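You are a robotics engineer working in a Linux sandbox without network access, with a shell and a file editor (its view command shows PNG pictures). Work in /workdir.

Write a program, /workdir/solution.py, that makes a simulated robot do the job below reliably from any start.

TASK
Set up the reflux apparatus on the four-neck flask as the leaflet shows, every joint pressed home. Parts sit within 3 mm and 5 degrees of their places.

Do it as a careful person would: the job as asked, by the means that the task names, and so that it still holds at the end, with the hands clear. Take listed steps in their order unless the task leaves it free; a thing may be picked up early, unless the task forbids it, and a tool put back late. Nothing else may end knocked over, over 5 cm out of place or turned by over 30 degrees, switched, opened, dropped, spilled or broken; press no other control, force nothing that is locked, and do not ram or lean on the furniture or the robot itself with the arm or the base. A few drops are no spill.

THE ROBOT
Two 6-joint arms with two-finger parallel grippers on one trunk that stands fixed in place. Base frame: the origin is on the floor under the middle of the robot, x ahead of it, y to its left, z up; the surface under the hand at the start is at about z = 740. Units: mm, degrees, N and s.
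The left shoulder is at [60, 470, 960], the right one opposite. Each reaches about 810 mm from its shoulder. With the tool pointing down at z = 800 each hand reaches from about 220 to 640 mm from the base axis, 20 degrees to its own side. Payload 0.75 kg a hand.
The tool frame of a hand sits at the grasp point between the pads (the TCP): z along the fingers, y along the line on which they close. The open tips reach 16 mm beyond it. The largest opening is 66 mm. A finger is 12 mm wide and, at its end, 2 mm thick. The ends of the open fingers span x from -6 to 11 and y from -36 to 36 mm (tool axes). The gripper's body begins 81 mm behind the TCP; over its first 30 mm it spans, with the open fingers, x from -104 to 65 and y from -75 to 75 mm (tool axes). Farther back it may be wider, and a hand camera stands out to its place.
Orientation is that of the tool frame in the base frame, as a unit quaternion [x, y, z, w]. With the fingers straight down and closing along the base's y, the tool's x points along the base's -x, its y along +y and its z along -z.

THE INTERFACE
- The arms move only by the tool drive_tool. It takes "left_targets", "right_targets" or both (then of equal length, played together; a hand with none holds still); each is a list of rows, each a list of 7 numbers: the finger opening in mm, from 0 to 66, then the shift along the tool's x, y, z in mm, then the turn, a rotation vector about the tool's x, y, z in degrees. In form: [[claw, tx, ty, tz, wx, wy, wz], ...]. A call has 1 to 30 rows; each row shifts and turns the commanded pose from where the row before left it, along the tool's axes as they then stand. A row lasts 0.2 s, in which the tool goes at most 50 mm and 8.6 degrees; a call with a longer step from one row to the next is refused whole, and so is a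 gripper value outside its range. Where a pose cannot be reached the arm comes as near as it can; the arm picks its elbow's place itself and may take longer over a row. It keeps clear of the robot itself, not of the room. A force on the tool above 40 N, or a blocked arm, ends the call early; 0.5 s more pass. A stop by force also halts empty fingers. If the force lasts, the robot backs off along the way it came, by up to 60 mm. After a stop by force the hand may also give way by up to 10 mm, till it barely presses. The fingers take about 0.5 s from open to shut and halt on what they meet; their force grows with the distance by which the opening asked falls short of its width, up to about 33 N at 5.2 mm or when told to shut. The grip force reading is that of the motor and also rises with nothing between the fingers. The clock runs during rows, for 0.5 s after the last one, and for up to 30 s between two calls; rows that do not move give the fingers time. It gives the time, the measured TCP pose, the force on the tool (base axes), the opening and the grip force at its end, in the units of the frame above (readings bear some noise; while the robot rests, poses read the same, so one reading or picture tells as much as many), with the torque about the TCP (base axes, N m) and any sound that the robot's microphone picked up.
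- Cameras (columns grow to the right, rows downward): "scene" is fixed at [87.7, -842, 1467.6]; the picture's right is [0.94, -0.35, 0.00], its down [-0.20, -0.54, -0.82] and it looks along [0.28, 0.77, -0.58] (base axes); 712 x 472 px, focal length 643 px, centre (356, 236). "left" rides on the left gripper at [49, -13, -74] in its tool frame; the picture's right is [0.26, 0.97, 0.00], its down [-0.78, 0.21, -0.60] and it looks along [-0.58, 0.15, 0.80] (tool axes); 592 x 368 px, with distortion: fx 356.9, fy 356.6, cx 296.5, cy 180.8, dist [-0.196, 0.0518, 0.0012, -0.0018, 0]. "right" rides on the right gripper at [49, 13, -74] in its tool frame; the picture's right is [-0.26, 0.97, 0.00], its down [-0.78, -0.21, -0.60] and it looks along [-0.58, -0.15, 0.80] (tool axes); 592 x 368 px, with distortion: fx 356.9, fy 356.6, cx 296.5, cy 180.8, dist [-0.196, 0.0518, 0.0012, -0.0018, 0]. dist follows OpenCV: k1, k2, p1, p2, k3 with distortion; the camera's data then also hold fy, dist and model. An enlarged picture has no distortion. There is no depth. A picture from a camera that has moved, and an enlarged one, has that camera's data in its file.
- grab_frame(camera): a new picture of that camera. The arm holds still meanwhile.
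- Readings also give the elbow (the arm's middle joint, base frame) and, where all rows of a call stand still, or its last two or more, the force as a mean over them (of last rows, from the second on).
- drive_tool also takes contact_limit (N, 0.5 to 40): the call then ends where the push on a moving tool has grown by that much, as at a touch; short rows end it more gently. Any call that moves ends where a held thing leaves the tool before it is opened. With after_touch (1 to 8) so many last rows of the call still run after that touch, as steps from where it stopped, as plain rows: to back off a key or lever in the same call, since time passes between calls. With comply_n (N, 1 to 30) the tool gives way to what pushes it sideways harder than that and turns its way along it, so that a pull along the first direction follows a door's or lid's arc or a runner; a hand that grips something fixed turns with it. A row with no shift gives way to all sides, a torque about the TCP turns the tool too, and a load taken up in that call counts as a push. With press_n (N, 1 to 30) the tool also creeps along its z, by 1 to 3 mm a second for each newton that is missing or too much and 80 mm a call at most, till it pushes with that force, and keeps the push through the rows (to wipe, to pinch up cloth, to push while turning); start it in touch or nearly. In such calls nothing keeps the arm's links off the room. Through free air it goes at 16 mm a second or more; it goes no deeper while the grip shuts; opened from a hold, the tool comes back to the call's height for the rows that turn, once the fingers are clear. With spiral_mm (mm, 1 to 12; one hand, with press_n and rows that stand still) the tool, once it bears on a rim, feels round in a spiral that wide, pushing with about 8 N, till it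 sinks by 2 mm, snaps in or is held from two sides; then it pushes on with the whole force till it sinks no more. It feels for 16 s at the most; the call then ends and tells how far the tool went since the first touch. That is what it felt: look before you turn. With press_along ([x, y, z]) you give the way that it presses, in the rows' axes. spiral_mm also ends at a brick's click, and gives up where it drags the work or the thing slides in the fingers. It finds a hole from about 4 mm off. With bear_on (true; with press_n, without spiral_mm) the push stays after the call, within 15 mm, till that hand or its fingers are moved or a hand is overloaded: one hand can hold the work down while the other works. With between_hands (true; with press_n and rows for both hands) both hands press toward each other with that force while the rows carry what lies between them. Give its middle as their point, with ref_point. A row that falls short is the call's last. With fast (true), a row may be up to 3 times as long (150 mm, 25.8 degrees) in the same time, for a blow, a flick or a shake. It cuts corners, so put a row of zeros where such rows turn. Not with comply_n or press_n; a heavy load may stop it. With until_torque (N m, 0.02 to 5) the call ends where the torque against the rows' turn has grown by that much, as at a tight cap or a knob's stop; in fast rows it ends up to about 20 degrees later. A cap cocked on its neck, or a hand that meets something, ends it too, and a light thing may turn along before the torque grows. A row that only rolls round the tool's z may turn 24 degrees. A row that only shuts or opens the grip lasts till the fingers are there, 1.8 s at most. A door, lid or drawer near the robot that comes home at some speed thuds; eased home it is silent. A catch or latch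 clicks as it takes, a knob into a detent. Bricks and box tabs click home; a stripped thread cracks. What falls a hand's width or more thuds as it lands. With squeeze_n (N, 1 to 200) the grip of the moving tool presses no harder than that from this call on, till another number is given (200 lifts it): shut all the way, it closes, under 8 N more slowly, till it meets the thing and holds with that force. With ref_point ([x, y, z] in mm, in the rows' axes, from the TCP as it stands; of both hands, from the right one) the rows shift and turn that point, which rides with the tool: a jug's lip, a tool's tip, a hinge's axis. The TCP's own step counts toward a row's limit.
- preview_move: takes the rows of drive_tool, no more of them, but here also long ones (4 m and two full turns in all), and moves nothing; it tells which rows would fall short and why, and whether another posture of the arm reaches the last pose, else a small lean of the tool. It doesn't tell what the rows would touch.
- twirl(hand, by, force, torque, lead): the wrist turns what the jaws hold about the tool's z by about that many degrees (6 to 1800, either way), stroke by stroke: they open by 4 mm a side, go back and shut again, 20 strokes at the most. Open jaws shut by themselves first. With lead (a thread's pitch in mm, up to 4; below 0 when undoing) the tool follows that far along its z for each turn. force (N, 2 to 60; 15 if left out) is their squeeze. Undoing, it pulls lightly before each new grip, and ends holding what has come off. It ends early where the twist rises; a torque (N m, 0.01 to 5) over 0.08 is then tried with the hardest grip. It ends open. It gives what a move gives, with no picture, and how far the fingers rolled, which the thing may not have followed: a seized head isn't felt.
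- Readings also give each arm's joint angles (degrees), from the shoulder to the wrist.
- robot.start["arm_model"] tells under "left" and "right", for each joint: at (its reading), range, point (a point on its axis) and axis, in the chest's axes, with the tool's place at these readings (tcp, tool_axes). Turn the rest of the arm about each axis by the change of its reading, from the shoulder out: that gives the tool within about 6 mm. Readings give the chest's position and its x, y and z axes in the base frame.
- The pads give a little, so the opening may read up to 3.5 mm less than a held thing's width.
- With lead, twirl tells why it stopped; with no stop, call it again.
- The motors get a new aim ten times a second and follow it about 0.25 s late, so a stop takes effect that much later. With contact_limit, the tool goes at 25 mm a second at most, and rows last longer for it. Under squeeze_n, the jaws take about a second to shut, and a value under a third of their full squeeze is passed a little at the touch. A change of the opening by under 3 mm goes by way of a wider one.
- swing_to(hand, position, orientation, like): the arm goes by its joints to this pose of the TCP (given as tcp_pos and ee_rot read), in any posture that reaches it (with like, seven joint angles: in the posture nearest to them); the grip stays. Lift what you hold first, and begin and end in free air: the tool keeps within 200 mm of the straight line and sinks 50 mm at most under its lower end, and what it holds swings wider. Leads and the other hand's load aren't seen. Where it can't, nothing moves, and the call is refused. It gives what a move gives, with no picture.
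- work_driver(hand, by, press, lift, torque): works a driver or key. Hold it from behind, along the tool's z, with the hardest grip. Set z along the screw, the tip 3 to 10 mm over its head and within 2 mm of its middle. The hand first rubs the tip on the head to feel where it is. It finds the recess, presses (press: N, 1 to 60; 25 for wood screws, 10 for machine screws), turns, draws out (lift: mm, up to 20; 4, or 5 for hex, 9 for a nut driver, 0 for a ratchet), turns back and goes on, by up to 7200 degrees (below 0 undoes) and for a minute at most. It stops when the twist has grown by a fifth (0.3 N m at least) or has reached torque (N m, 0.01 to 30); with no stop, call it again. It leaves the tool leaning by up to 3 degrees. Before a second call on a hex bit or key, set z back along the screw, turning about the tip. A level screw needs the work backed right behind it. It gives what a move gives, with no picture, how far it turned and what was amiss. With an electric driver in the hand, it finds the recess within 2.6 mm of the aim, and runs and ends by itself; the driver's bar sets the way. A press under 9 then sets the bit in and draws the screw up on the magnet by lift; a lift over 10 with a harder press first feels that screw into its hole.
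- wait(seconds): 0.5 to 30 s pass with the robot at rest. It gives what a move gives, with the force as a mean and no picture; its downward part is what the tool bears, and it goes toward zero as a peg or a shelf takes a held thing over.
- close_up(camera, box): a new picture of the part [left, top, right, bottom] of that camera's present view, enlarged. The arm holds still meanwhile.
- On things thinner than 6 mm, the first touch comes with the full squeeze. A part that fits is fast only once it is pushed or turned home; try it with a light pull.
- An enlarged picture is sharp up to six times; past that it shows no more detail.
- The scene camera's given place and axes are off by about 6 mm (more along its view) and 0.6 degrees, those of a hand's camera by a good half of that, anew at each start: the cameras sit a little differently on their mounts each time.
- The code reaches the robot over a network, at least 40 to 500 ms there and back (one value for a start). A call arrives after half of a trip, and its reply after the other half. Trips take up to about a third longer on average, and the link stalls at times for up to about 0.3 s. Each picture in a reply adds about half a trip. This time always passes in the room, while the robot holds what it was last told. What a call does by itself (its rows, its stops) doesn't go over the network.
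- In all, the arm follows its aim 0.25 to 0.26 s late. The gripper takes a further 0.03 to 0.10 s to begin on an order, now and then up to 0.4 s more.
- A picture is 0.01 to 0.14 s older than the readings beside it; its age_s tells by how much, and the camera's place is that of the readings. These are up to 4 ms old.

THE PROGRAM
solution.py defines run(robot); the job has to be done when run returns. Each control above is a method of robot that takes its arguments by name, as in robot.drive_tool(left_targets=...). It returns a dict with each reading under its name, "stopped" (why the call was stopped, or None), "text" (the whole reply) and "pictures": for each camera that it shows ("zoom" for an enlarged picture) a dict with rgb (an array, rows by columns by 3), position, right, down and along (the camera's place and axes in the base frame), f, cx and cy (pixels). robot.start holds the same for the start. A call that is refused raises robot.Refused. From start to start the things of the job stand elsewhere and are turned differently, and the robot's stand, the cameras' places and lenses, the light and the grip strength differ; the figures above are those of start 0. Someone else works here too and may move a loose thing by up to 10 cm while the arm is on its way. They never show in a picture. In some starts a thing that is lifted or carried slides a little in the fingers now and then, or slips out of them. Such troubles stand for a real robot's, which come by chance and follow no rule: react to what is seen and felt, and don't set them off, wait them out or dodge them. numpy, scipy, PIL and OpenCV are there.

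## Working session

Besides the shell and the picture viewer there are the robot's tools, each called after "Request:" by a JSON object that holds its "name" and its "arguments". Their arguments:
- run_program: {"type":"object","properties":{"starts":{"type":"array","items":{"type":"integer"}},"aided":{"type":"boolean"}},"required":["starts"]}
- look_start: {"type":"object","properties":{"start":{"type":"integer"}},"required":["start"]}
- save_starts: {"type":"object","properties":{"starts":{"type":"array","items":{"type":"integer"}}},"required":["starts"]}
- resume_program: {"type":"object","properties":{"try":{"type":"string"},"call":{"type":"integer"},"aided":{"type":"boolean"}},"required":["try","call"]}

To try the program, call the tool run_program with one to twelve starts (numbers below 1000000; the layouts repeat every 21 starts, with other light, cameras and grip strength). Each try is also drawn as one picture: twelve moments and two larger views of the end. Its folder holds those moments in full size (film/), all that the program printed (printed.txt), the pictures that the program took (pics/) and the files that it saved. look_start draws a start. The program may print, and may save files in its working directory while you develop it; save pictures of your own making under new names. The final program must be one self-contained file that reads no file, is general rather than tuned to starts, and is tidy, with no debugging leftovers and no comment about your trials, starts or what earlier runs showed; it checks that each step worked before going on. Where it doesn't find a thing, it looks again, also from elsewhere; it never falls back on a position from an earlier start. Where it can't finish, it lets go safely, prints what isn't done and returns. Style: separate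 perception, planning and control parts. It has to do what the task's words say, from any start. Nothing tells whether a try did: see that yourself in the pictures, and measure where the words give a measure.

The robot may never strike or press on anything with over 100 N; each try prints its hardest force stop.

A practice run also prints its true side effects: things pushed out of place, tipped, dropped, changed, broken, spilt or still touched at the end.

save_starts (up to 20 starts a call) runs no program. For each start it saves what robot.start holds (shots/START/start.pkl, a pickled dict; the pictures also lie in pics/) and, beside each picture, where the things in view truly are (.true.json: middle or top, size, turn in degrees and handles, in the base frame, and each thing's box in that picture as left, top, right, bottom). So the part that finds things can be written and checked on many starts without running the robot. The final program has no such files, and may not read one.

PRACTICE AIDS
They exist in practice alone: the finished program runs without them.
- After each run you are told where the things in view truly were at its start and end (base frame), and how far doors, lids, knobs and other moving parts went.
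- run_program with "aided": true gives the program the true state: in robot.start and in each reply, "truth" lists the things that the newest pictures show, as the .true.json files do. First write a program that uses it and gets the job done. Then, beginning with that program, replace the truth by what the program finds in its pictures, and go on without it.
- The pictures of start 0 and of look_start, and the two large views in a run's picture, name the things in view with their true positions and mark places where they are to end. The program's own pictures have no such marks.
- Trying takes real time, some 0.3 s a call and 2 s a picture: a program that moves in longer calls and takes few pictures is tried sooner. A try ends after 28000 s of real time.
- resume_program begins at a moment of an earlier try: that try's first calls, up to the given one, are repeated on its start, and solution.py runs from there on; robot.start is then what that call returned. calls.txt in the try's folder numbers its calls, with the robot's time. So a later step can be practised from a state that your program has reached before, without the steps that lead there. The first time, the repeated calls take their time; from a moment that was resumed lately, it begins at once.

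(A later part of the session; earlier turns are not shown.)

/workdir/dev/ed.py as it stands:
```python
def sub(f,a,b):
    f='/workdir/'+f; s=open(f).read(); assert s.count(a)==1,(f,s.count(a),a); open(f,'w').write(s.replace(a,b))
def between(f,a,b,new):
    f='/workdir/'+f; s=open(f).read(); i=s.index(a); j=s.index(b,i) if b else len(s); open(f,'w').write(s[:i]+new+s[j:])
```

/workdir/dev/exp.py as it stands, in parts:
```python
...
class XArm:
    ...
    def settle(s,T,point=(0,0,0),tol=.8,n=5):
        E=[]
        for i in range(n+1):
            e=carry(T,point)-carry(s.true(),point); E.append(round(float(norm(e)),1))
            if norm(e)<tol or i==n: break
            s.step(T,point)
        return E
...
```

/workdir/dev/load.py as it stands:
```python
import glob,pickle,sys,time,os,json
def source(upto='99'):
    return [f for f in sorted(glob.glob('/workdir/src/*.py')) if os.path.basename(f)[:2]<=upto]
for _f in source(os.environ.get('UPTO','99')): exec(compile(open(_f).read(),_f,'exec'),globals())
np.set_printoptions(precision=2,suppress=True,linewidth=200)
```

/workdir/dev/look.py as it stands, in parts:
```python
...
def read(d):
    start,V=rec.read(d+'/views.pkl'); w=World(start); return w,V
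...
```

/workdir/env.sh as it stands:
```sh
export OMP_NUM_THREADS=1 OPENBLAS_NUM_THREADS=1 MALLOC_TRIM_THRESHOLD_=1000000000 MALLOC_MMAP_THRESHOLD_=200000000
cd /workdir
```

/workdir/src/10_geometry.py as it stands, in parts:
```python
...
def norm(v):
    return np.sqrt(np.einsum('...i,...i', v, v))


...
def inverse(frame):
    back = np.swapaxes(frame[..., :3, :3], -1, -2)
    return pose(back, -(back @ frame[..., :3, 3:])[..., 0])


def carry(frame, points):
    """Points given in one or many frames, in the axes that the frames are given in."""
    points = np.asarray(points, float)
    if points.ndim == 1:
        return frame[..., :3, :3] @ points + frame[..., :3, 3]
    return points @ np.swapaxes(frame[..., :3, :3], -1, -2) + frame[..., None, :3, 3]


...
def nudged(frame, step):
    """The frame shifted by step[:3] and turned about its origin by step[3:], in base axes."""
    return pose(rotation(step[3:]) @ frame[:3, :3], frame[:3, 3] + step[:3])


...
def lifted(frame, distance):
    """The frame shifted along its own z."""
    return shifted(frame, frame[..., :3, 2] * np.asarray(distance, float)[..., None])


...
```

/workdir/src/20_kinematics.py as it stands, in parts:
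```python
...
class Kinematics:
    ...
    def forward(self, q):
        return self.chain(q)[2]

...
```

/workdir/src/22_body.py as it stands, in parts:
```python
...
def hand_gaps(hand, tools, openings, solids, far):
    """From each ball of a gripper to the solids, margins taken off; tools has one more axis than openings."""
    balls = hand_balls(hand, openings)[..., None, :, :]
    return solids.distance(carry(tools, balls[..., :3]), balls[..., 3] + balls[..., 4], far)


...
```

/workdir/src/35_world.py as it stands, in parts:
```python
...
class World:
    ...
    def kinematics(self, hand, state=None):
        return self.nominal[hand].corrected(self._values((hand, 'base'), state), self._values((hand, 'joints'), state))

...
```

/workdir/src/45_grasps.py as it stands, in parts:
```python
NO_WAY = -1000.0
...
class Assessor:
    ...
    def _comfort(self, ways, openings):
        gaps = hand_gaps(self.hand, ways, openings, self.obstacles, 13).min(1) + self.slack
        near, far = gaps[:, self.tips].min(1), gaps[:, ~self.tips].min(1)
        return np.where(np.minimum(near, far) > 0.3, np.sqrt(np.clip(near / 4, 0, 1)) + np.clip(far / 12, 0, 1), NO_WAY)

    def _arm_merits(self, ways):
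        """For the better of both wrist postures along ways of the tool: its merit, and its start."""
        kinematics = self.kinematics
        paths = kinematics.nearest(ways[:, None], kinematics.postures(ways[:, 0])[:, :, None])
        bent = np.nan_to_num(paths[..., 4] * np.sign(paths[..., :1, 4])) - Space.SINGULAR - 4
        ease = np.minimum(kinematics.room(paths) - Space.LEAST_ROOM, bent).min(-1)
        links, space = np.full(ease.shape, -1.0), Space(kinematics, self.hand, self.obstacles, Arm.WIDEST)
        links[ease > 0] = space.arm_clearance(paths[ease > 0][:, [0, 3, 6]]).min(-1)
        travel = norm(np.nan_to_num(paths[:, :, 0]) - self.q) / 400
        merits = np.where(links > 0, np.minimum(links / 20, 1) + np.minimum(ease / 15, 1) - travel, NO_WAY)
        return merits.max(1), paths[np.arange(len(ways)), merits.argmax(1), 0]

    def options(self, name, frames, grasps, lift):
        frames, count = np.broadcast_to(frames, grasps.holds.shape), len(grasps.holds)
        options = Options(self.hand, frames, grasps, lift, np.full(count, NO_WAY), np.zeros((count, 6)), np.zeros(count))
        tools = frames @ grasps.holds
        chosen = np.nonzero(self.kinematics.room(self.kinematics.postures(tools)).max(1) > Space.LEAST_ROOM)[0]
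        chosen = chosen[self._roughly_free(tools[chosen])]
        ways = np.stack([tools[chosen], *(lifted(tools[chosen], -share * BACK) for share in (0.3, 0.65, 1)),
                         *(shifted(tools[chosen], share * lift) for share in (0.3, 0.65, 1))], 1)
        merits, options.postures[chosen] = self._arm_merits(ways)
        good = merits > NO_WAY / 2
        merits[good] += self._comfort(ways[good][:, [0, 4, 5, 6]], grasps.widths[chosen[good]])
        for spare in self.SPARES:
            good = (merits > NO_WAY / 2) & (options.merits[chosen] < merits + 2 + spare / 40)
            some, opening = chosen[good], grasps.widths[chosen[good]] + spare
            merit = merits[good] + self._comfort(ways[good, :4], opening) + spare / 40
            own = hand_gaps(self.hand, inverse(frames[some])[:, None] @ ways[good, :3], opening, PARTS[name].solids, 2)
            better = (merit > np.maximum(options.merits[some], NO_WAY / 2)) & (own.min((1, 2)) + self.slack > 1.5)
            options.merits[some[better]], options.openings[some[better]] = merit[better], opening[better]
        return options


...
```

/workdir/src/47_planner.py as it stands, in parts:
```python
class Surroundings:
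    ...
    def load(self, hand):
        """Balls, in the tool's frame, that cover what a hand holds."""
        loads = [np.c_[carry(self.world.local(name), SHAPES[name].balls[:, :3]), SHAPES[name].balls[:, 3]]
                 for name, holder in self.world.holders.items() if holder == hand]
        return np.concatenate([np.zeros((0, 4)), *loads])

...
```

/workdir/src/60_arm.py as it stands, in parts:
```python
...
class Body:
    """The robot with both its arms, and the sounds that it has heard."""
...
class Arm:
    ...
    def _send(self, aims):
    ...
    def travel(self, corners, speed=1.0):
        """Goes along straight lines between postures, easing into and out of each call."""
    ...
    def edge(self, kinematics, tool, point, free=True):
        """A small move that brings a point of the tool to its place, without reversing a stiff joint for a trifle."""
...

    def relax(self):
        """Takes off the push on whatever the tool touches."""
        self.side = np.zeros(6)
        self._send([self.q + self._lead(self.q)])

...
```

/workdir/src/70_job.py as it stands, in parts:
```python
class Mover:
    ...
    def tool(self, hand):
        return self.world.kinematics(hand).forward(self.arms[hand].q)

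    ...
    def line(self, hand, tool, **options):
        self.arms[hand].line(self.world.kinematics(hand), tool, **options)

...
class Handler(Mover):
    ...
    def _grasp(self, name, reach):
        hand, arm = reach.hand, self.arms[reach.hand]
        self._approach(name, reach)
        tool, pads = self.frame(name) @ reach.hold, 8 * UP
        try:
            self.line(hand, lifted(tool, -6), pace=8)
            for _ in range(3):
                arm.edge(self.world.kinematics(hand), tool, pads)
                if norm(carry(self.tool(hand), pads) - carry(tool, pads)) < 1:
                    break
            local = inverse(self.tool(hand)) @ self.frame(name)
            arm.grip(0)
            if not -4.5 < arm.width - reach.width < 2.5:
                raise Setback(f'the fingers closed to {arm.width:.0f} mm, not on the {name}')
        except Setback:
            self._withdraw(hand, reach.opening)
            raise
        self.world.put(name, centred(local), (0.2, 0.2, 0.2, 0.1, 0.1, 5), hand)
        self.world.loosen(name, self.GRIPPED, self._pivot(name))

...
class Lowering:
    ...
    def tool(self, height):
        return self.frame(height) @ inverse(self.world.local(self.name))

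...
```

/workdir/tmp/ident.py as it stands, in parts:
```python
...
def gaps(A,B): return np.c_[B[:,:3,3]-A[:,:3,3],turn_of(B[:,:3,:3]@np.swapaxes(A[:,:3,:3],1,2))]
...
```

Request:
{"name": "run_program", "arguments": {"starts": [2016]}}

```text
start 2016: the program ran to its end; ended at 88 s after 42 calls; force stops 0; side effects: rf adapter is still touched; picture: runs/024_start2016/film.png
truly, at the start (base frame, mm): red septum middle [283.0, -95.0, 761.0], turned -60.0 degrees; thermometer adapter middle [430.0, -278.0, 769.0], turned -40.0 degrees; dropping funnel middle [452.0, 132.0, 830.0], turned -7.0 degrees; bulb condenser middle [316.0, 131.0, 834.0], turned 168.0 degrees; yellow thermometer middle [359.0, 70.0, 861.0], turned -89.0 degrees; green stopper middle [324.0, -160.0, 762.0], turned -53.0 degrees; drying tube middle [501.0, -217.0, 795.0], turned -82.0 degrees; glassware holder middle [359.0, 70.0, 782.0], turned -89.0 degrees; glassware holder middle [380.0, -350.0, 759.0], turned -90.0 degrees; scrap tray middle [315.0, 295.0, 754.0], turned -90.0 degrees; leaflet middle [637.0, -281.0, 873.0], turned -91.0 degrees; clogged cartridge middle [470.0, 280.0, 770.0], turned -90.0 degrees
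truly, at the end (base frame, mm): red septum middle [283.0, -95.0, 761.0], turned -60.0 degrees; thermometer adapter middle [400.0, -221.0, 926.0], turned -55.0 degrees; dropping funnel middle [452.0, 132.0, 830.0], turned -7.0 degrees; bulb condenser middle [316.0, 131.0, 834.0], turned 168.0 degrees; yellow thermometer middle [359.0, 70.0, 861.0], turned -89.0 degrees; green stopper middle [324.0, -160.0, 762.0], turned -53.0 degrees; drying tube middle [501.0, -217.0, 795.0], turned -82.0 degrees; glassware holder middle [380.0, -350.0, 759.0], turned -90.0 degrees; leaflet middle [637.0, -281.0, 873.0], turned -91.0 degrees; clamp knob middle [300.0, 430.0, 754.0], turned -90.0 degrees; filter hood middle [450.0, 390.0, 784.0], turned -90.0 degrees; glassware holder middle [359.0, 70.0, 782.0], turned -89.0 degrees; scrap tray middle [315.0, 295.0, 754.0], turned -90.0 degrees; leaflet middle [639.0, 530.0, 873.0], turned -90.0 degrees; clogged cartridge middle [470.0, 280.0, 770.0], turned -90.0 degrees
```

```bash
cd /workdir; . env.sh; tail -n +17 runs/024*/log.txt | cut -c1-260; cat > dev/calls.py <<'E'
"""python3 dev/calls.py run first last: joint moves asked and got"""
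import sys; sys.path.insert(0,'/workdir/dev')
from look import *
def calls(d):
    a,b=rec.read(d+'/calls.pkl'); return [a]+b
if __name__=='__main__':
    d=glob.glob('/workdir/runs/'+sys.argv[1]+'*')[0]; w,V=read(d); last=None
    for c in calls(d):
        if c['name']!='drive_tool': continue
        h=[k for k in c['kw'] if 'targets' in k][0][:-8]; K=w.nominal[h]; q=K.read(c['r'],h); W=c['want']
        if int(sys.argv[2])<=c['n']<=int(sys.argv[3]):
            if W: print(c['n'],h[0],'ask',W['path'][-1]-W['q0'],'miss',q-W['path'][-1],'side',W['side'].astype(int),'mm',gap(K.forward(W['path'][-1]),K.forward(q))[:3].round(1),'F',np.round(c['r'][h+'_ft_force']))
            else: print(c['n'],h[0],'grip',c['kw'][h+'_targets'][0][0],c['r'][h+'_grip_width'],'moved',q-last,'F',np.round(c['r'][h+'_ft_force']))
        last=q
E
python3 dev/calls.py 024 27 42
```

```text
  29   71  27     track adapter True v17 3/3/0 88:0.86; 
  31   74  27     track adapter True v18 3/3/0 99:0.82; 
  36   81  27    close [-0.  -0.  52.5] [ 0.8  2.  53.7] [ 0.2  2.  53.9]
  36   81  27    width 22.5 of 24.0
  39   83  28    track adapter True v19,20 3/3/0 77:0.83; 2/1/0 68:0.78; 
  39   83  28  put adapter <r h47 a1 o50 m6.6 stan [396, -187, 862] q[26, 11, 110, 34, 49, 48]>
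  42   88  29     track adapter True v21,22 3/1/0 75:0.81; 1/0/0 17:0.75; 
  43   88  29 limit
  43   88  29 end pics 23
27 r ask [-55.39  48.92 -27.02   2.05  -3.62  48.5 ] miss [-0.28 -0.25  1.06  0.36 -0.83 -0.54] side [ 1 -1  1  1 -1  1] mm [-2.  -2.1 -3.4] F [-4. -2. -1.]
28 r grip 50.0 50.0 moved [ 0.    0.11 -0.16 -0.1   0.12  0.18] F [-4. -1. -1.]
30 r ask [  0.34   8.11   5.19  -0.4  -13.42   0.55] miss [-0.12  0.1  -0.39  0.04  0.34 -0.35] side [-1  1 -1  1 -1  1] mm [ 1.4 -0.2  0.9] F [ 1. -0.  2.]
32 r ask [ 0.18  4.82  1.33 -0.17 -5.81 -0.02] miss [ 0.09 -0.28  0.2  -0.08 -0.04  0.46] side [ 1  1  1 -1 -1  1] mm [-0.6  0.2  1.2] F [1. 0. 2.]
33 r ask [ 0.    1.01  0.   -0.14 -0.94 -0.22] miss [ 0.03  0.15  0.04 -0.02  0.86  0.36] side [ 1  1  1 -1 -1  1] mm [-3.4 -1.5 -1.3] F [-3. -1.  1.]
34 r ask [ 0.    0.    0.   -0.07 -1.09 -0.26] miss [ 0.17  0.42  0.05 -0.2   0.18  0.36] side [ 1  1  1 -1 -1 -1] mm [-2.4 -0.3 -3.3] F [-3. -1.  2.]
35 r ask [ 0.   -0.63  0.   -0.24 -0.1   0.11] miss [ 0.   -0.13 -0.06 -0.01 -0.41 -0.05] side [ 1  1  1 -1 -1 -1] mm [2.  1.  1.3] F [ 3.  2. -2.]
36 r grip 0.0 22.5 moved [-0.02 -0.05  0.04  0.23  0.03 -0.29] F [ 1.  0. -1.]
37 r ask [-0.01 -4.26 -1.11  0.05  5.37 -0.09] miss [ 0.06  0.12 -0.29 -0.01 -0.48  0.04] side [ 1 -1  1 -1 -1  1] mm [2.8 1.9 0.4] F [ 0. -1. -2.]
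40 r ask [ -4.82 -17.05   4.64  30.74   6.02  -0.2 ] miss [-0.05 -0.16  0.14  0.13 -0.13  0.14] side [ 1 -1 -1  1  1 -1] mm [-0.  -0.2  0.5] F [-1.  1.  2.]
```

```bash
cd /workdir; . env.sh; cat > solution.py <<'E'
import os,sys
os.environ['OMP_NUM_THREADS']=os.environ['OPENBLAS_NUM_THREADS']='1'
sys.path.insert(0,'/workdir/dev')
from devrun import *
def run(robot):
    b=Body(robot); a=b.arms['right']; K=a.kinematics; out=[]; rng=np.random.default_rng(1)
    a.travel([np.array([20,10,95,5,65,40.])]); base=a.aim.copy()
    def go(x,n=2,tag=''):
        s=a.aim.copy(); a._send([s+(base+x-s)*(k+1)/n for k in range(n)]); out.append((tag,x.copy(),a.q-base))
    for k in [*range(0,8),*range(8,-8,-1),*range(-8,1)]: go(np.full(6,.2*k),tag='ramp')
    for i in range(24):
        x=rng.normal(0,.7,6); go(x,[1,2,5][i%3],'r%d'%[1,2,5][i%3]); go(x,3,'still')
    pickle.dump(out,open('out.pkl','wb'))
E
```

```text
(no output)
```

Request:
{"name": "run_program", "arguments": {"starts": [2016,1009], "aided": true}}

```text
start 2016: the program ran to its end; ended at 95 s after 82 calls; force stops 0; side effects: none; picture: runs/025_start2016/film.png
truly, at the start (base frame, mm): red septum middle [283.0, -95.0, 761.0], turned -60.0 degrees; thermometer adapter middle [430.0, -278.0, 769.0], turned -40.0 degrees; dropping funnel middle [452.0, 132.0, 830.0], turned -7.0 degrees; bulb condenser middle [316.0, 131.0, 834.0], turned 168.0 degrees; yellow thermometer middle [359.0, 70.0, 861.0], turned -89.0 degrees; green stopper middle [324.0, -160.0, 762.0], turned -53.0 degrees; drying tube middle [501.0, -217.0, 795.0], turned -82.0 degrees; glassware holder middle [359.0, 70.0, 782.0], turned -89.0 degrees; glassware holder middle [380.0, -350.0, 759.0], turned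 -90.0 degrees; scrap tray middle [315.0, 295.0, 754.0], turned -90.0 degrees; leaflet middle [637.0, -281.0, 873.0], turned -91.0 degrees; clogged cartridge middle [470.0, 280.0, 770.0], turned -90.0 degrees
truly, at the end (base frame, mm): red septum middle [283.0, -95.0, 761.0], turned -60.0 degrees; thermometer adapter middle [430.0, -278.0, 769.0], turned -40.0 degrees; dropping funnel middle [452.0, 132.0, 830.0], turned -7.0 degrees; bulb condenser middle [316.0, 131.0, 834.0], turned 168.0 degrees; yellow thermometer middle [359.0, 70.0, 861.0], turned -89.0 degrees; green stopper middle [324.0, -160.0, 762.0], turned -53.0 degrees; drying tube middle [501.0, -217.0, 795.0], turned -82.0 degrees; leaflet middle [637.0, -281.0, 873.0], turned -91.0 degrees; glassware holder middle [380.0, -350.0, 759.0], turned -90.0 degrees; glassware holder middle [359.0, 70.0, 782.0], turned -89.0 degrees; scrap tray middle [315.0, 295.0, 754.0], turned -90.0 degrees; clogged cartridge middle [470.0, 280.0, 770.0], turned -90.0 degrees

start 1009: the program ran to its end; ended at 90 s after 82 calls; force stops 0; side effects: none; picture: runs/025_start1009/film.png
truly, at the start (base frame, mm): red septum middle [292.0, -115.0, 761.0], turned 5.0 degrees; thermometer adapter middle [272.0, -14.0, 769.0], turned -37.0 degrees; dropping funnel middle [440.0, 72.0, 830.0], turned -136.0 degrees; bulb condenser middle [394.0, 177.0, 834.0], turned 174.0 degrees; yellow thermometer middle [477.0, 128.0, 861.0], turned -82.0 degrees; green stopper middle [489.0, -15.0, 774.0], turned 7.0 degrees; drying tube middle [433.0, -296.0, 783.0], turned 10.0 degrees; glassware holder middle [377.0, -237.0, 759.0], turned -94.0 degrees; glassware holder middle [477.0, 128.0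, 782.0], turned -82.0 degrees; leaflet middle [626.0, -170.0, 873.0], turned -91.0 degrees
truly, at the end (base frame, mm): red septum middle [292.0, -115.0, 761.0], turned 5.0 degrees; thermometer adapter middle [272.0, -14.0, 769.0], turned -37.0 degrees; dropping funnel middle [440.0, 72.0, 830.0], turned -136.0 degrees; bulb condenser middle [394.0, 177.0, 834.0], turned 174.0 degrees; yellow thermometer middle [477.0, 128.0, 861.0], turned -82.0 degrees; green stopper middle [489.0, -15.0, 774.0], turned 7.0 degrees; drying tube middle [433.0, -296.0, 783.0], turned 10.0 degrees; glassware holder middle [377.0, -237.0, 759.0], turned -94.0 degrees; leaflet middle [626.0, -170.0, 873.0], turned -91.0 degrees; glassware holder middle [477.0, 128.0, 782.0], turned -82.0 degrees; white liner middle [415.0, -690.0, 785.0], turned -90.0 degrees
```

```bash
cd /workdir; . env.sh; python3 - <<'E'
import pickle,glob,numpy as np,cv2
np.set_printoptions(precision=2,suppress=True,linewidth=200)
im=np.full((900,1500,3),255,'u1')
for k,d in enumerate(sorted(glob.glob('runs/025*'))):
    O=pickle.load(open(d+'/out.pkl','rb')); X=np.array([o[1] for o in O]); Q=np.array([o[2] for o in O]); T=[o[0] for o in O]; n=T.count('ramp'); m=(Q-X)[:n].mean(0)
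    for j in range(6):
        ox=750*k; oy=150*j+75
        for Y,c in((X,(0,0,0)),(Q-m,(0,0,255))):
            P=np.c_[ox+9*np.arange(len(Y)),oy-38*Y[:,j]].astype(int); cv2.polylines(im,[P],False,c,1,cv2.LINE_AA)
    print('still moves rms',np.sqrt(((Q[n+1::2]-Q[n::2])**2).mean(0)))
    s=np.sign(X[n::2]-X[n-1:-1:2]); 
    for tag,off in (('r1',0),('r2',1),('r5',2)):
        for w in (0,1):
            e=((Q-X-m)[n+w::2]*s)[off::3]; print(tag,w,'lag',-e.mean(0),'sd',e.std(0))
cv2.imwrite('tmp/v.png',im)
E
```

```text
still moves rms [0.02 0.04 0.09 0.07 0.1  0.06]
r1 0 lag [0.27 0.2  0.24 0.19 0.02 0.34] sd [0.26 0.4  0.22 0.21 0.19 0.21]
r1 1 lag [ 0.26  0.17  0.19  0.15 -0.03  0.33] sd [0.24 0.38 0.2  0.18 0.2  0.19]
r2 0 lag [0.23 0.09 0.36 0.02 0.1  0.12] sd [0.15 0.31 0.18 0.11 0.19 0.31]
r2 1 lag [0.22 0.07 0.29 0.02 0.07 0.12] sd [0.15 0.3  0.15 0.11 0.19 0.29]
r5 0 lag [0.16 0.44 0.39 0.17 0.05 0.17] sd [0.2  0.15 0.15 0.12 0.23 0.28]
r5 1 lag [0.15 0.44 0.33 0.15 0.08 0.15] sd [0.2  0.16 0.14 0.1  0.17 0.3 ]
still moves rms [0.04 0.05 0.07 0.05 0.09 0.1 ]
r1 0 lag [0.23 0.26 0.36 0.11 0.25 0.33] sd [0.28 0.41 0.24 0.18 0.18 0.19]
r1 1 lag [0.2  0.24 0.33 0.11 0.21 0.31] sd [0.26 0.39 0.23 0.19 0.13 0.23]
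r2 0 lag [0.21 0.08 0.21 0.1  0.09 0.1 ] sd [0.11 0.35 0.3  0.13 0.22 0.23]
r2 1 lag [0.19 0.07 0.21 0.1  0.04 0.03] sd [0.11 0.33 0.3  0.18 0.17 0.17]
r5 0 lag [ 0.25  0.46  0.29  0.1  -0.04  0.31] sd [0.21 0.19 0.25 0.13 0.25 0.2 ]
r5 1 lag [ 0.23  0.43  0.26  0.12 -0.05  0.3 ] sd [0.19 0.19 0.24 0.13 0.23 0.19]
```

View /workdir/tmp/v.png

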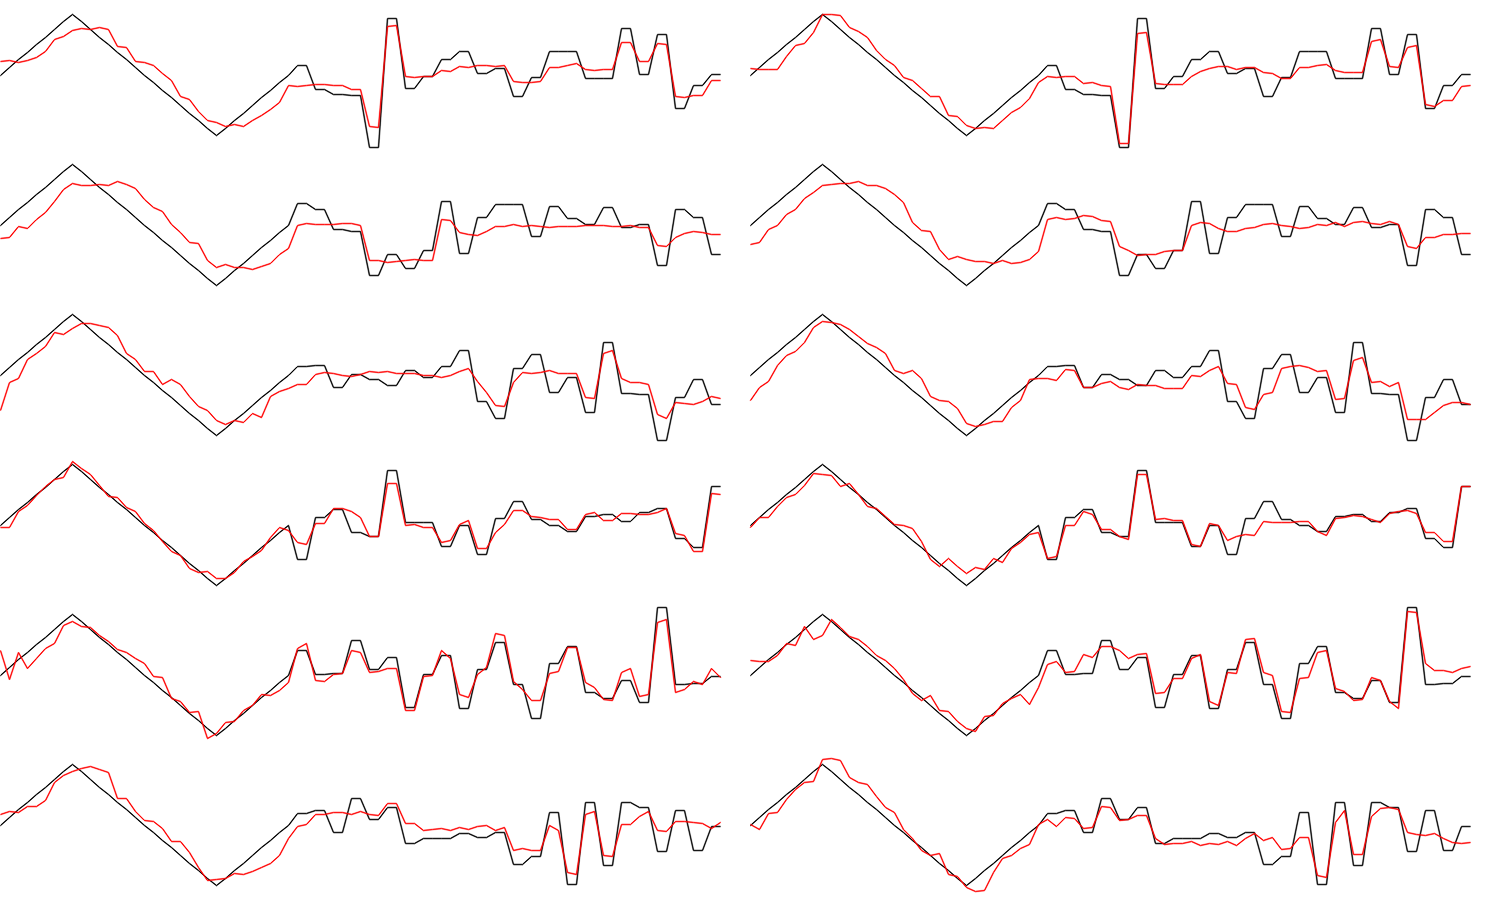

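```bash
cd /workdir; . env.sh
python3 - <<'E'
import sys; sys.path.insert(0,'dev')
from ed import *
between('src/70_job.py',"            self.line(hand, lifted(tool, -6), pace=8)","            local = inverse(self.tool(hand))","""            self.line(hand, lifted(tool, -8), pace=8)
            arm.edge(self.world.kinematics(hand), lifted(tool, -3), pads)
            arm.settle(self.world.kinematics(hand), tool, pads)
""")
sub('src/60_arm.py','''    def relax(self):''','''    def settle(self, kinematics, tool, point):
        """Edges on until a point of the tool rests at its place."""
        for attempt in range(10):
            here = kinematics.forward(self.q)
            if norm(carry(here, point) - carry(tool, point)) < 0.8 + 0.08 * attempt:
                return
            self.edge(kinematics, nudged(here, 0.75 * gap(here, tool)), point)

    def relax(self):''')
between('src/45_grasps.py',"        gaps = hand_gaps(self.hand, ways, openings, self.obstacles, 13)","    def _arm_merits","""        gaps = hand_gaps(self.hand, ways, openings, self.obstacles, 13).min(1)
        near, far = gaps[:, self.tips].min(1) + self.slack / 3, gaps[:, ~self.tips].min(1) + self.slack
        return np.where(np.minimum(near, far) > 0.3, 2 * np.sqrt(np.clip(near / 4.5, 0, 1)) + np.clip(far / 12, 0, 1), NO_WAY)

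""")
sub('src/45_grasps.py',"merits + 2 + spare / 40","merits + 3 + spare / 40")
E
cat > solution.py <<'E'
import os,sys
os.environ['OMP_NUM_THREADS']=os.environ['OPENBLAS_NUM_THREADS']='1'
sys.path.insert(0,'/workdir/dev')
import devrun
def run(robot): devrun.run(robot,limit=500,patience=3)
E
python3 dev/pack.py nets/b.pkl 0.25; tail -1 tmp/b.log
```

```text
256145
IndexError: index -1 is out of bounds for axis 0 with size 0
```

Request:
{"name": "run_program", "arguments": {"starts": [2016,1011,1013], "aided": true}}

```text
start 2016: the program ran to its end; ended at 641 s after 387 calls; force stops 0; side effects: none; picture: runs/026_start2016/film.png
truly, at the start (base frame, mm): red septum middle [283.0, -95.0, 761.0], turned -60.0 degrees; thermometer adapter middle [430.0, -278.0, 769.0], turned -40.0 degrees; dropping funnel middle [452.0, 132.0, 830.0], turned -7.0 degrees; bulb condenser middle [316.0, 131.0, 834.0], turned 168.0 degrees; yellow thermometer middle [359.0, 70.0, 861.0], turned -89.0 degrees; green stopper middle [324.0, -160.0, 762.0], turned -53.0 degrees; drying tube middle [501.0, -217.0, 795.0], turned -82.0 degrees; glassware holder middle [359.0, 70.0, 782.0], turned -89.0 degrees; glassware holder middle [380.0, -350.0, 759.0], turned -90.0 degrees; scrap tray middle [315.0, 295.0, 754.0], turned -90.0 degrees; leaflet middle [637.0, -281.0, 873.0], turned -91.0 degrees; clogged cartridge middle [470.0, 280.0, 770.0], turned -90.0 degrees
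truly, at the end (base frame, mm): red septum middle [353.0, -150.0, 880.0], turned -43.0 degrees; thermometer adapter middle [400.0, -200.0, 887.0], turned -34.0 degrees; dropping funnel middle [396.0, -72.0, 942.0], turned -90.0 degrees; bulb condenser middle [410.0, -150.0, 961.0], turned -87.0 degrees; yellow thermometer middle [400.0, -198.0, 882.0], turned -131.0 degrees; green stopper middle [400.0, -32.0, 1019.0], turned -59.0 degrees; drying tube middle [400.0, -150.0, 1072.0], turned -130.0 degrees; filter base middle [410.0, 530.0, 817.0], turned -90.0 degrees; clamp knob middle [300.0, 430.0, 754.0], turned -90.0 degrees; filter hood middle [450.0, 390.0, 784.0], turned -90.0 degrees; pressure plate middle [300.0, 640.0, 751.0], turned -90.0 degrees; scrap tray middle [315.0, 295.0, 754.0], turned -90.0 degrees; leaflet middle [639.0, 530.0, 873.0], turned -90.0 degrees; clogged cartridge middle [470.0, 280.0, 770.0], turned -90.0 degrees; glassware holder middle [380.0, -350.0, 759.0], turned -90.0 degrees
Going over it again: things near the drying tube are not where they had been.
Going over it again: the right arm finds no free way.
The apparatus is set up.

start 1011: the program ran to its end; ended at 336 s after 190 calls; force stops 0; side effects: rf condenser is still touched; picture: runs/026_start1011/film.png
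truly, at the start (base frame, mm): red septum middle [449.0, -191.0, 761.0], turned 93.0 degrees; thermometer adapter middle [320.0, -170.0, 769.0], turned 12.0 degrees; dropping funnel middle [344.0, 193.0, 830.0], turned -90.0 degrees; bulb condenser middle [534.0, 217.0, 834.0], turned -18.0 degrees; yellow thermometer middle [516.0, 283.0, 861.0], turned -101.0 degrees; green stopper middle [294.0, 159.0, 762.0], turned 64.0 degrees; drying tube middle [421.0, -75.0, 799.0], turned 132.0 degrees; glassware holder middle [516.0, 283.0, 782.0], turned -101.0 degrees; glassware holder middle [454.0, -55.0, 759.0], turned -94.0 degrees
truly, at the end (base frame, mm): red septum middle [403.0, 100.0, 880.0], turned 155.0 degrees; thermometer adapter middle [450.0, 50.0, 887.0], turned 9.0 degrees; dropping funnel middle [344.0, 193.0, 830.0], turned -90.0 degrees; bulb condenser middle [313.0, 517.0, 1006.0], turned -66.0 degrees; yellow thermometer middle [516.0, 283.0, 861.0], turned -101.0 degrees; green stopper middle [294.0, 159.0, 762.0], turned 64.0 degrees; drying tube middle [421.0, -75.0, 799.0], turned 132.0 degrees; scrap tray middle [365.0, 545.0, 754.0], turned -90.0 degrees; clamp knob middle [350.0, 680.0, 754.0], turned -90.0 degrees; filter hood middle [500.0, 640.0, 784.0], turned -90.0 degrees; clogged cartridge middle [520.0, 530.0, 770.0], turned -90.0 degrees; filter base middle [460.0, 780.0, 817.0], turned -90.0 degrees; glassware holder middle [516.0, 283.0, 782.0], turned -101.0 degrees
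Going over it again: the condenser has shifted in the fingers.
Going over it again: the condenser has shifted in the fingers.
Going over it again: the condenser has shifted in the fingers.
Not done: condenser, funnel, drying tube, stopper, thermometer

start 1013: the program ran to its end; ended at 384 s after 210 calls; force stops 0; side effects: rf condenser is still touched; picture: runs/026_start1013/film.png
truly, at the start (base frame, mm): red septum middle [348.0, -61.0, 761.0], turned -45.0 degrees; thermometer adapter middle [420.0, -122.0, 769.0], turned -9.0 degrees; dropping funnel middle [438.0, 102.0, 830.0], turned -26.0 degrees; bulb condenser middle [408.0, 310.0, 834.0], turned -40.0 degrees; yellow thermometer middle [482.0, 222.0, 861.0], turned -102.0 degrees; green stopper middle [423.0, -310.0, 751.0], turned -11.0 degrees; drying tube middle [351.0, -275.0, 783.0], turned -125.0 degrees; glassware holder middle [444.0, -227.0, 759.0], turned -98.0 degrees; glassware holder middle [482.0, 222.0, 782.0], turned -102.0 degrees; scrap tray middle [365.0, 445.0, 754.0], turned -90.0 degrees; leaflet middle [690.0, -128.0, 873.0], turned -88.0 degrees
truly, at the end (base frame, mm): red septum middle [403.0, 0.0, 880.0], turned -21.0 degrees; thermometer adapter middle [450.0, -50.0, 887.0], turned -30.0 degrees; dropping funnel middle [438.0, 102.0, 830.0], turned -26.0 degrees; bulb condenser middle [335.0, 507.0, 1031.0], turned 164.0 degrees; yellow thermometer middle [482.0, 222.0, 861.0], turned -102.0 degrees; green stopper middle [423.0, -310.0, 751.0], turned -11.0 degrees; drying tube middle [351.0, -275.0, 783.0], turned -125.0 degrees; clamp knob middle [350.0, 580.0, 754.0], turned -90.0 degrees; scrap tray middle [365.0, 445.0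, 754.0], turned -90.0 degrees; filter hood middle [500.0, 540.0, 784.0], turned -90.0 degrees; clogged cartridge middle [520.0, 430.0, 770.0], turned -90.0 degrees; filter base middle [460.0, 680.0, 817.0], turned -90.0 degrees; pressure plate middle [350.0, 790.0, 751.0], turned -90.0 degrees
Going over it again: the septum caught on its way in.
Going over it again: the condenser has shifted in the fingers.
Going over it again: the condenser caught on its way in.
Going over it again: the condenser caught on its way in.
Not done: condenser, funnel, drying tube, stopper, thermometer
```

```bash
cd /workdir; . env.sh; tail -12 tmp/b.log | cut -c1-200; ps aux | grep -c train.py; grep -v "look_at\|track.*True" runs/026_start2016/log.txt | tail -n +7 | cut -c1-240
```

```text
    r = func(a, **kwargs)
    result = _quantile(arr,
                       quantiles=q,
    ...<2 lines>...
                       out=out,
                       weights=wgt)
    slices_having_nans = np.isnan(arr[-1, ...])
                                  ~~~^^^^^^^^^
IndexError: index -1 is out of bounds for axis 0 with size 0
1
  35   72  24   in_the_way None
  35   72  26  pick adapter <r h46 a-20 o50 m18.6 stan [426, -280, 741] q[19, 34, 96, 20, 61, 45]>
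  55  114  26    close [ 2.4  0.  52.1] [ 0.8 -0.3 47.8] [ 0.8 -0.4 47.7]
  55  114  26    width 22.1 of 24.0
  58  116  27  put adapter <r h41 a-21 o49 m8.6 stan [396, -189, 861] q[19, 23, 100, 46, 70, 25]>
  63  127  28    aim sd 0.57 change [-0.  -0.2  0.6 -0.  -0.  -0. ]
  77  142  28    # drive_tool None ['heard: snap']
  77  142  28   descend 38:-2.3/1.5 33:-0.1/1.3 30:0.6/1.2 27:-1.1/1.4 25:-1.9/1.1 23:-1.6/1.5 20:-0.0/0.7 17:0.7/1.1 13:1.1/0.8 8:0.8/0.4 4:0.1/0.1 2:-0.3/0.2 0:1.0/0.1 -2:1.7/0.7 F [-2. -2.  5.]
  84  151  31  pick septum <r h40 a0 o51 m18.4 stan [279, -97, 740] q[59, 31, 101, 1, 46, -40]>
 104  183  32    close [ 0.  -0.  46.5] [ 0.7 -0.2 43.9] [ 0.7 -0.5 43.8]
 104  183  32    width 24.1 of 25.2
 107  185  32  put septum <r h37 a0 o51 m8.2 stan [359, -152, 861] q[59, 11, 112, -32, 46, -38]>
 112  195  34    aim sd 0.57 change [-0.2  0.3  0.1 -0.4 -0.1 -0.2]
 125  209  34    # drive_tool None ['heard: snap']
 125  209  34   descend 38:-1.3/3.1 33:-1.1/1.3 30:-0.3/1.0 28:-0.2/0.7 25:-0.7/0.1 23:0.6/1.4 21:0.8/1.6 17:0.9/1.3 13:1.9/1.3 8:0.9/1.0 4:1.3/0.7 2:1.1/0.5 0:0.4/0.4 F [-2. -2.  5.]
 132  217  38  pick condenser <r h146 a-40 o60 m18.1 stan [314, 139, 741] q[75, 49, 54, -33, 50, -121]>
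 145  246  39    close [  3.2   3.2 151.4] [  3.1   2.1 151.3] [  2.7   1.3 151.4]
 145  246  39    width 33.1 of 34.0
 148  248  40  put condenser <r h144 a-41 o60 m8.1 stan [396, -152, 866] q[27, 27, 69, 40, 96, 73]>
 155  271  42    aim sd 0.54 change [-0.2  0.2  2.5 -0.9 -1.   0.1]
 170  287  42    # drive_tool None ['heard: snap']
 170  287  42   descend 44:-1.9/4.3 39:-0.2/1.3 36:0.8/1.1 34:1.0/0.8 31:0.7/0.7 29:-0.0/0.7 26:0.4/1.1 23:0.3/0.4 18:-0.5/0.4 14:1.6/0.2 9:0.3/0.4 4:0.8/1.2 2:0.7/1.1 0:1.0/1.1 -2:1.5/0.9 F [5. 0. 5.]
 178  300  46  pick funnel <l h127 a0 o58 m18.6 stan [449, 133, 741] q[-40, 36, 71, -3, 71, -140]>
 196  327  47    close [ -0.   0. 134.] [  0.3  -0.3 132.9] [  0.5  -0.5 132.8]
 196  327  47    width 30.6 of 32.0
 199  329  47  put funnel <l h125 a1 o58 m8.5 stan [396, -115, 861] q[-51, 41, 47, -21, 69, -67]>
 205  342  49    aim sd 0.62 change [-1.1  0.5  1.7  0.2 -0.4 -0.4]
 220  359  49    # drive_tool None ['heard: snap']
 220  359  49   descend 38:0.4/2.4 33:-1.0/1.8 30:-0.5/1.7 28:0.8/1.2 25:0.0/1.0 23:-0.8/1.1 20:1.1/0.7 17:-1.2/1.3 13:2.9/0.4 8:2.1/1.0 4:2.4/0.7 2:0.7/0.7 0:1.6/0.6 -2:2.8/0.8 -3:2.9/0.7 F [-8. 11.  0.]
 227  368  51  pick drying tube <r h59 a-40 o53 m18.4 stan [497, -219, 753] q[15, 35, 97, 57, 46, 72]>
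 234  389  52    !! things near the drying tube are not where they had been
 239  397  54  pick drying tube <r h71 a20 o53 m18.2 stan [497, -220, 753] q[24, 49, 60, 16, 84, -134]>
 257  425  56    close [ 2.3  0.6 77.6] [ 2.5  1.5 78.7] [ 2.3  1.6 78.7]
 257  425  56    width 25.0 of 27.0
 260  427  56  put drying tube <r h71 a20 o52 m8.5 cond [396, -151, 1029] q[35, 16, 62, 21, 94, -68]>
 268  442  58    aim sd 0.70 change [ 0.   0.5  1.3 -0.7 -0.4  0.2]
 283  459  58    # drive_tool None ['heard: snap']
 283  459  58   descend 38:-1.0/1.0 33:-0.0/1.7 30:0.7/0.5 28:-1.2/0.9 25:-0.0/0.3 23:-1.4/0.1 20:0.2/0.4 17:-0.6/0.4 13:-0.4/0.6 8:0.0/0.2 4:-0.1/0.2 2:1.4/0.4 0:2.8/0.5 -2:4.1/0.4 -3:4.6/0.5 F [-1. -4.  6.]
 290  467  61  pick stopper <r h39 a55 o38 m16.7 stan [321, -161, 740] q[40, 30, 144, -22, -52, 4]>
 303  493  62    close [-0.  -9.4 43.1] [-0.4 -9.2 43.3] [-0.2 -9.7 43.1]
 303  493  62    width 24.0 of 25.2
 306  495  63  put stopper <r h39 a56 o51 m8.2 funn [397, -43, 999] q[58, 16, 80, -18, 50, 6]>
 306  495  65   !! the right arm finds no free way
 306  495  65  put stopper <r h39 a56 o51 m8.2 funn [397, -43, 999] q[58, 16, 80, -18, 50, 6]>
 316  527  69    aim sd 0.87 change [-0.8 -0.8  0.4  0.1 -0.2 -0.1]
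 333  545  69    # drive_tool None ['heard: snap']
 333  545  69   descend 38:-2.2/0.9 33:-0.8/1.0 30:-0.3/0.4 28:-0.4/0.8 25:0.5/0.6 23:0.8/0.4 21:1.0/0.5 17:0.0/0.7 13:2.0/0.5 8:1.2/0.4 4:3.0/0.2 2:2.1/0.5 0:2.8/0.6 -2:3.4/0.4 -3:4.8/0.4 -4:6.1/0.2 -6:6.9/0.5 F [2. 6. 4.]
 340  553  73  pick thermometer <r h164 a-55 o33 m18.2 stan [356, 67, 756] q[74, 36, 79, -63, 45, -87]>
 352  580  74    close [ -2.9  -5.  168. ] [ -3.3  -5.7 168.1] [ -3.7  -5.1 168.2]
 352  580  74    width 5.5 of 7.0
 355  584  75  put thermometer <r h164 a-55 o32 m8.4 adap [397, -152, 790] q[54, 1, 128, -71, 39, -38]>
 363  604  77    aim sd 0.71 change [-0.3 -0.3  0.4 -0.  -0.3 -0.1]
 381  626  77    # drive_tool None ['heard: snap']
 381  626  77   descend 150:-0.2/1.0 145:0.2/1.5 142:0.1/0.2 139:0.3/0.7 137:-0.3/1.1 135:-1.5/1.1 132:-1.7/0.8 129:-0.3/0.9 111:0.4/1.6 93:-3.4/1.4 75:-1.2/1.9 58:-1.9/1.3 40:-2.3/1.7 22:0.4/2.1 4:-0.8/2.5 2:-1.2/1.5 0:-0.5/1.5 -2:0.0/1.3 
 387  641  77 end pics 97
```

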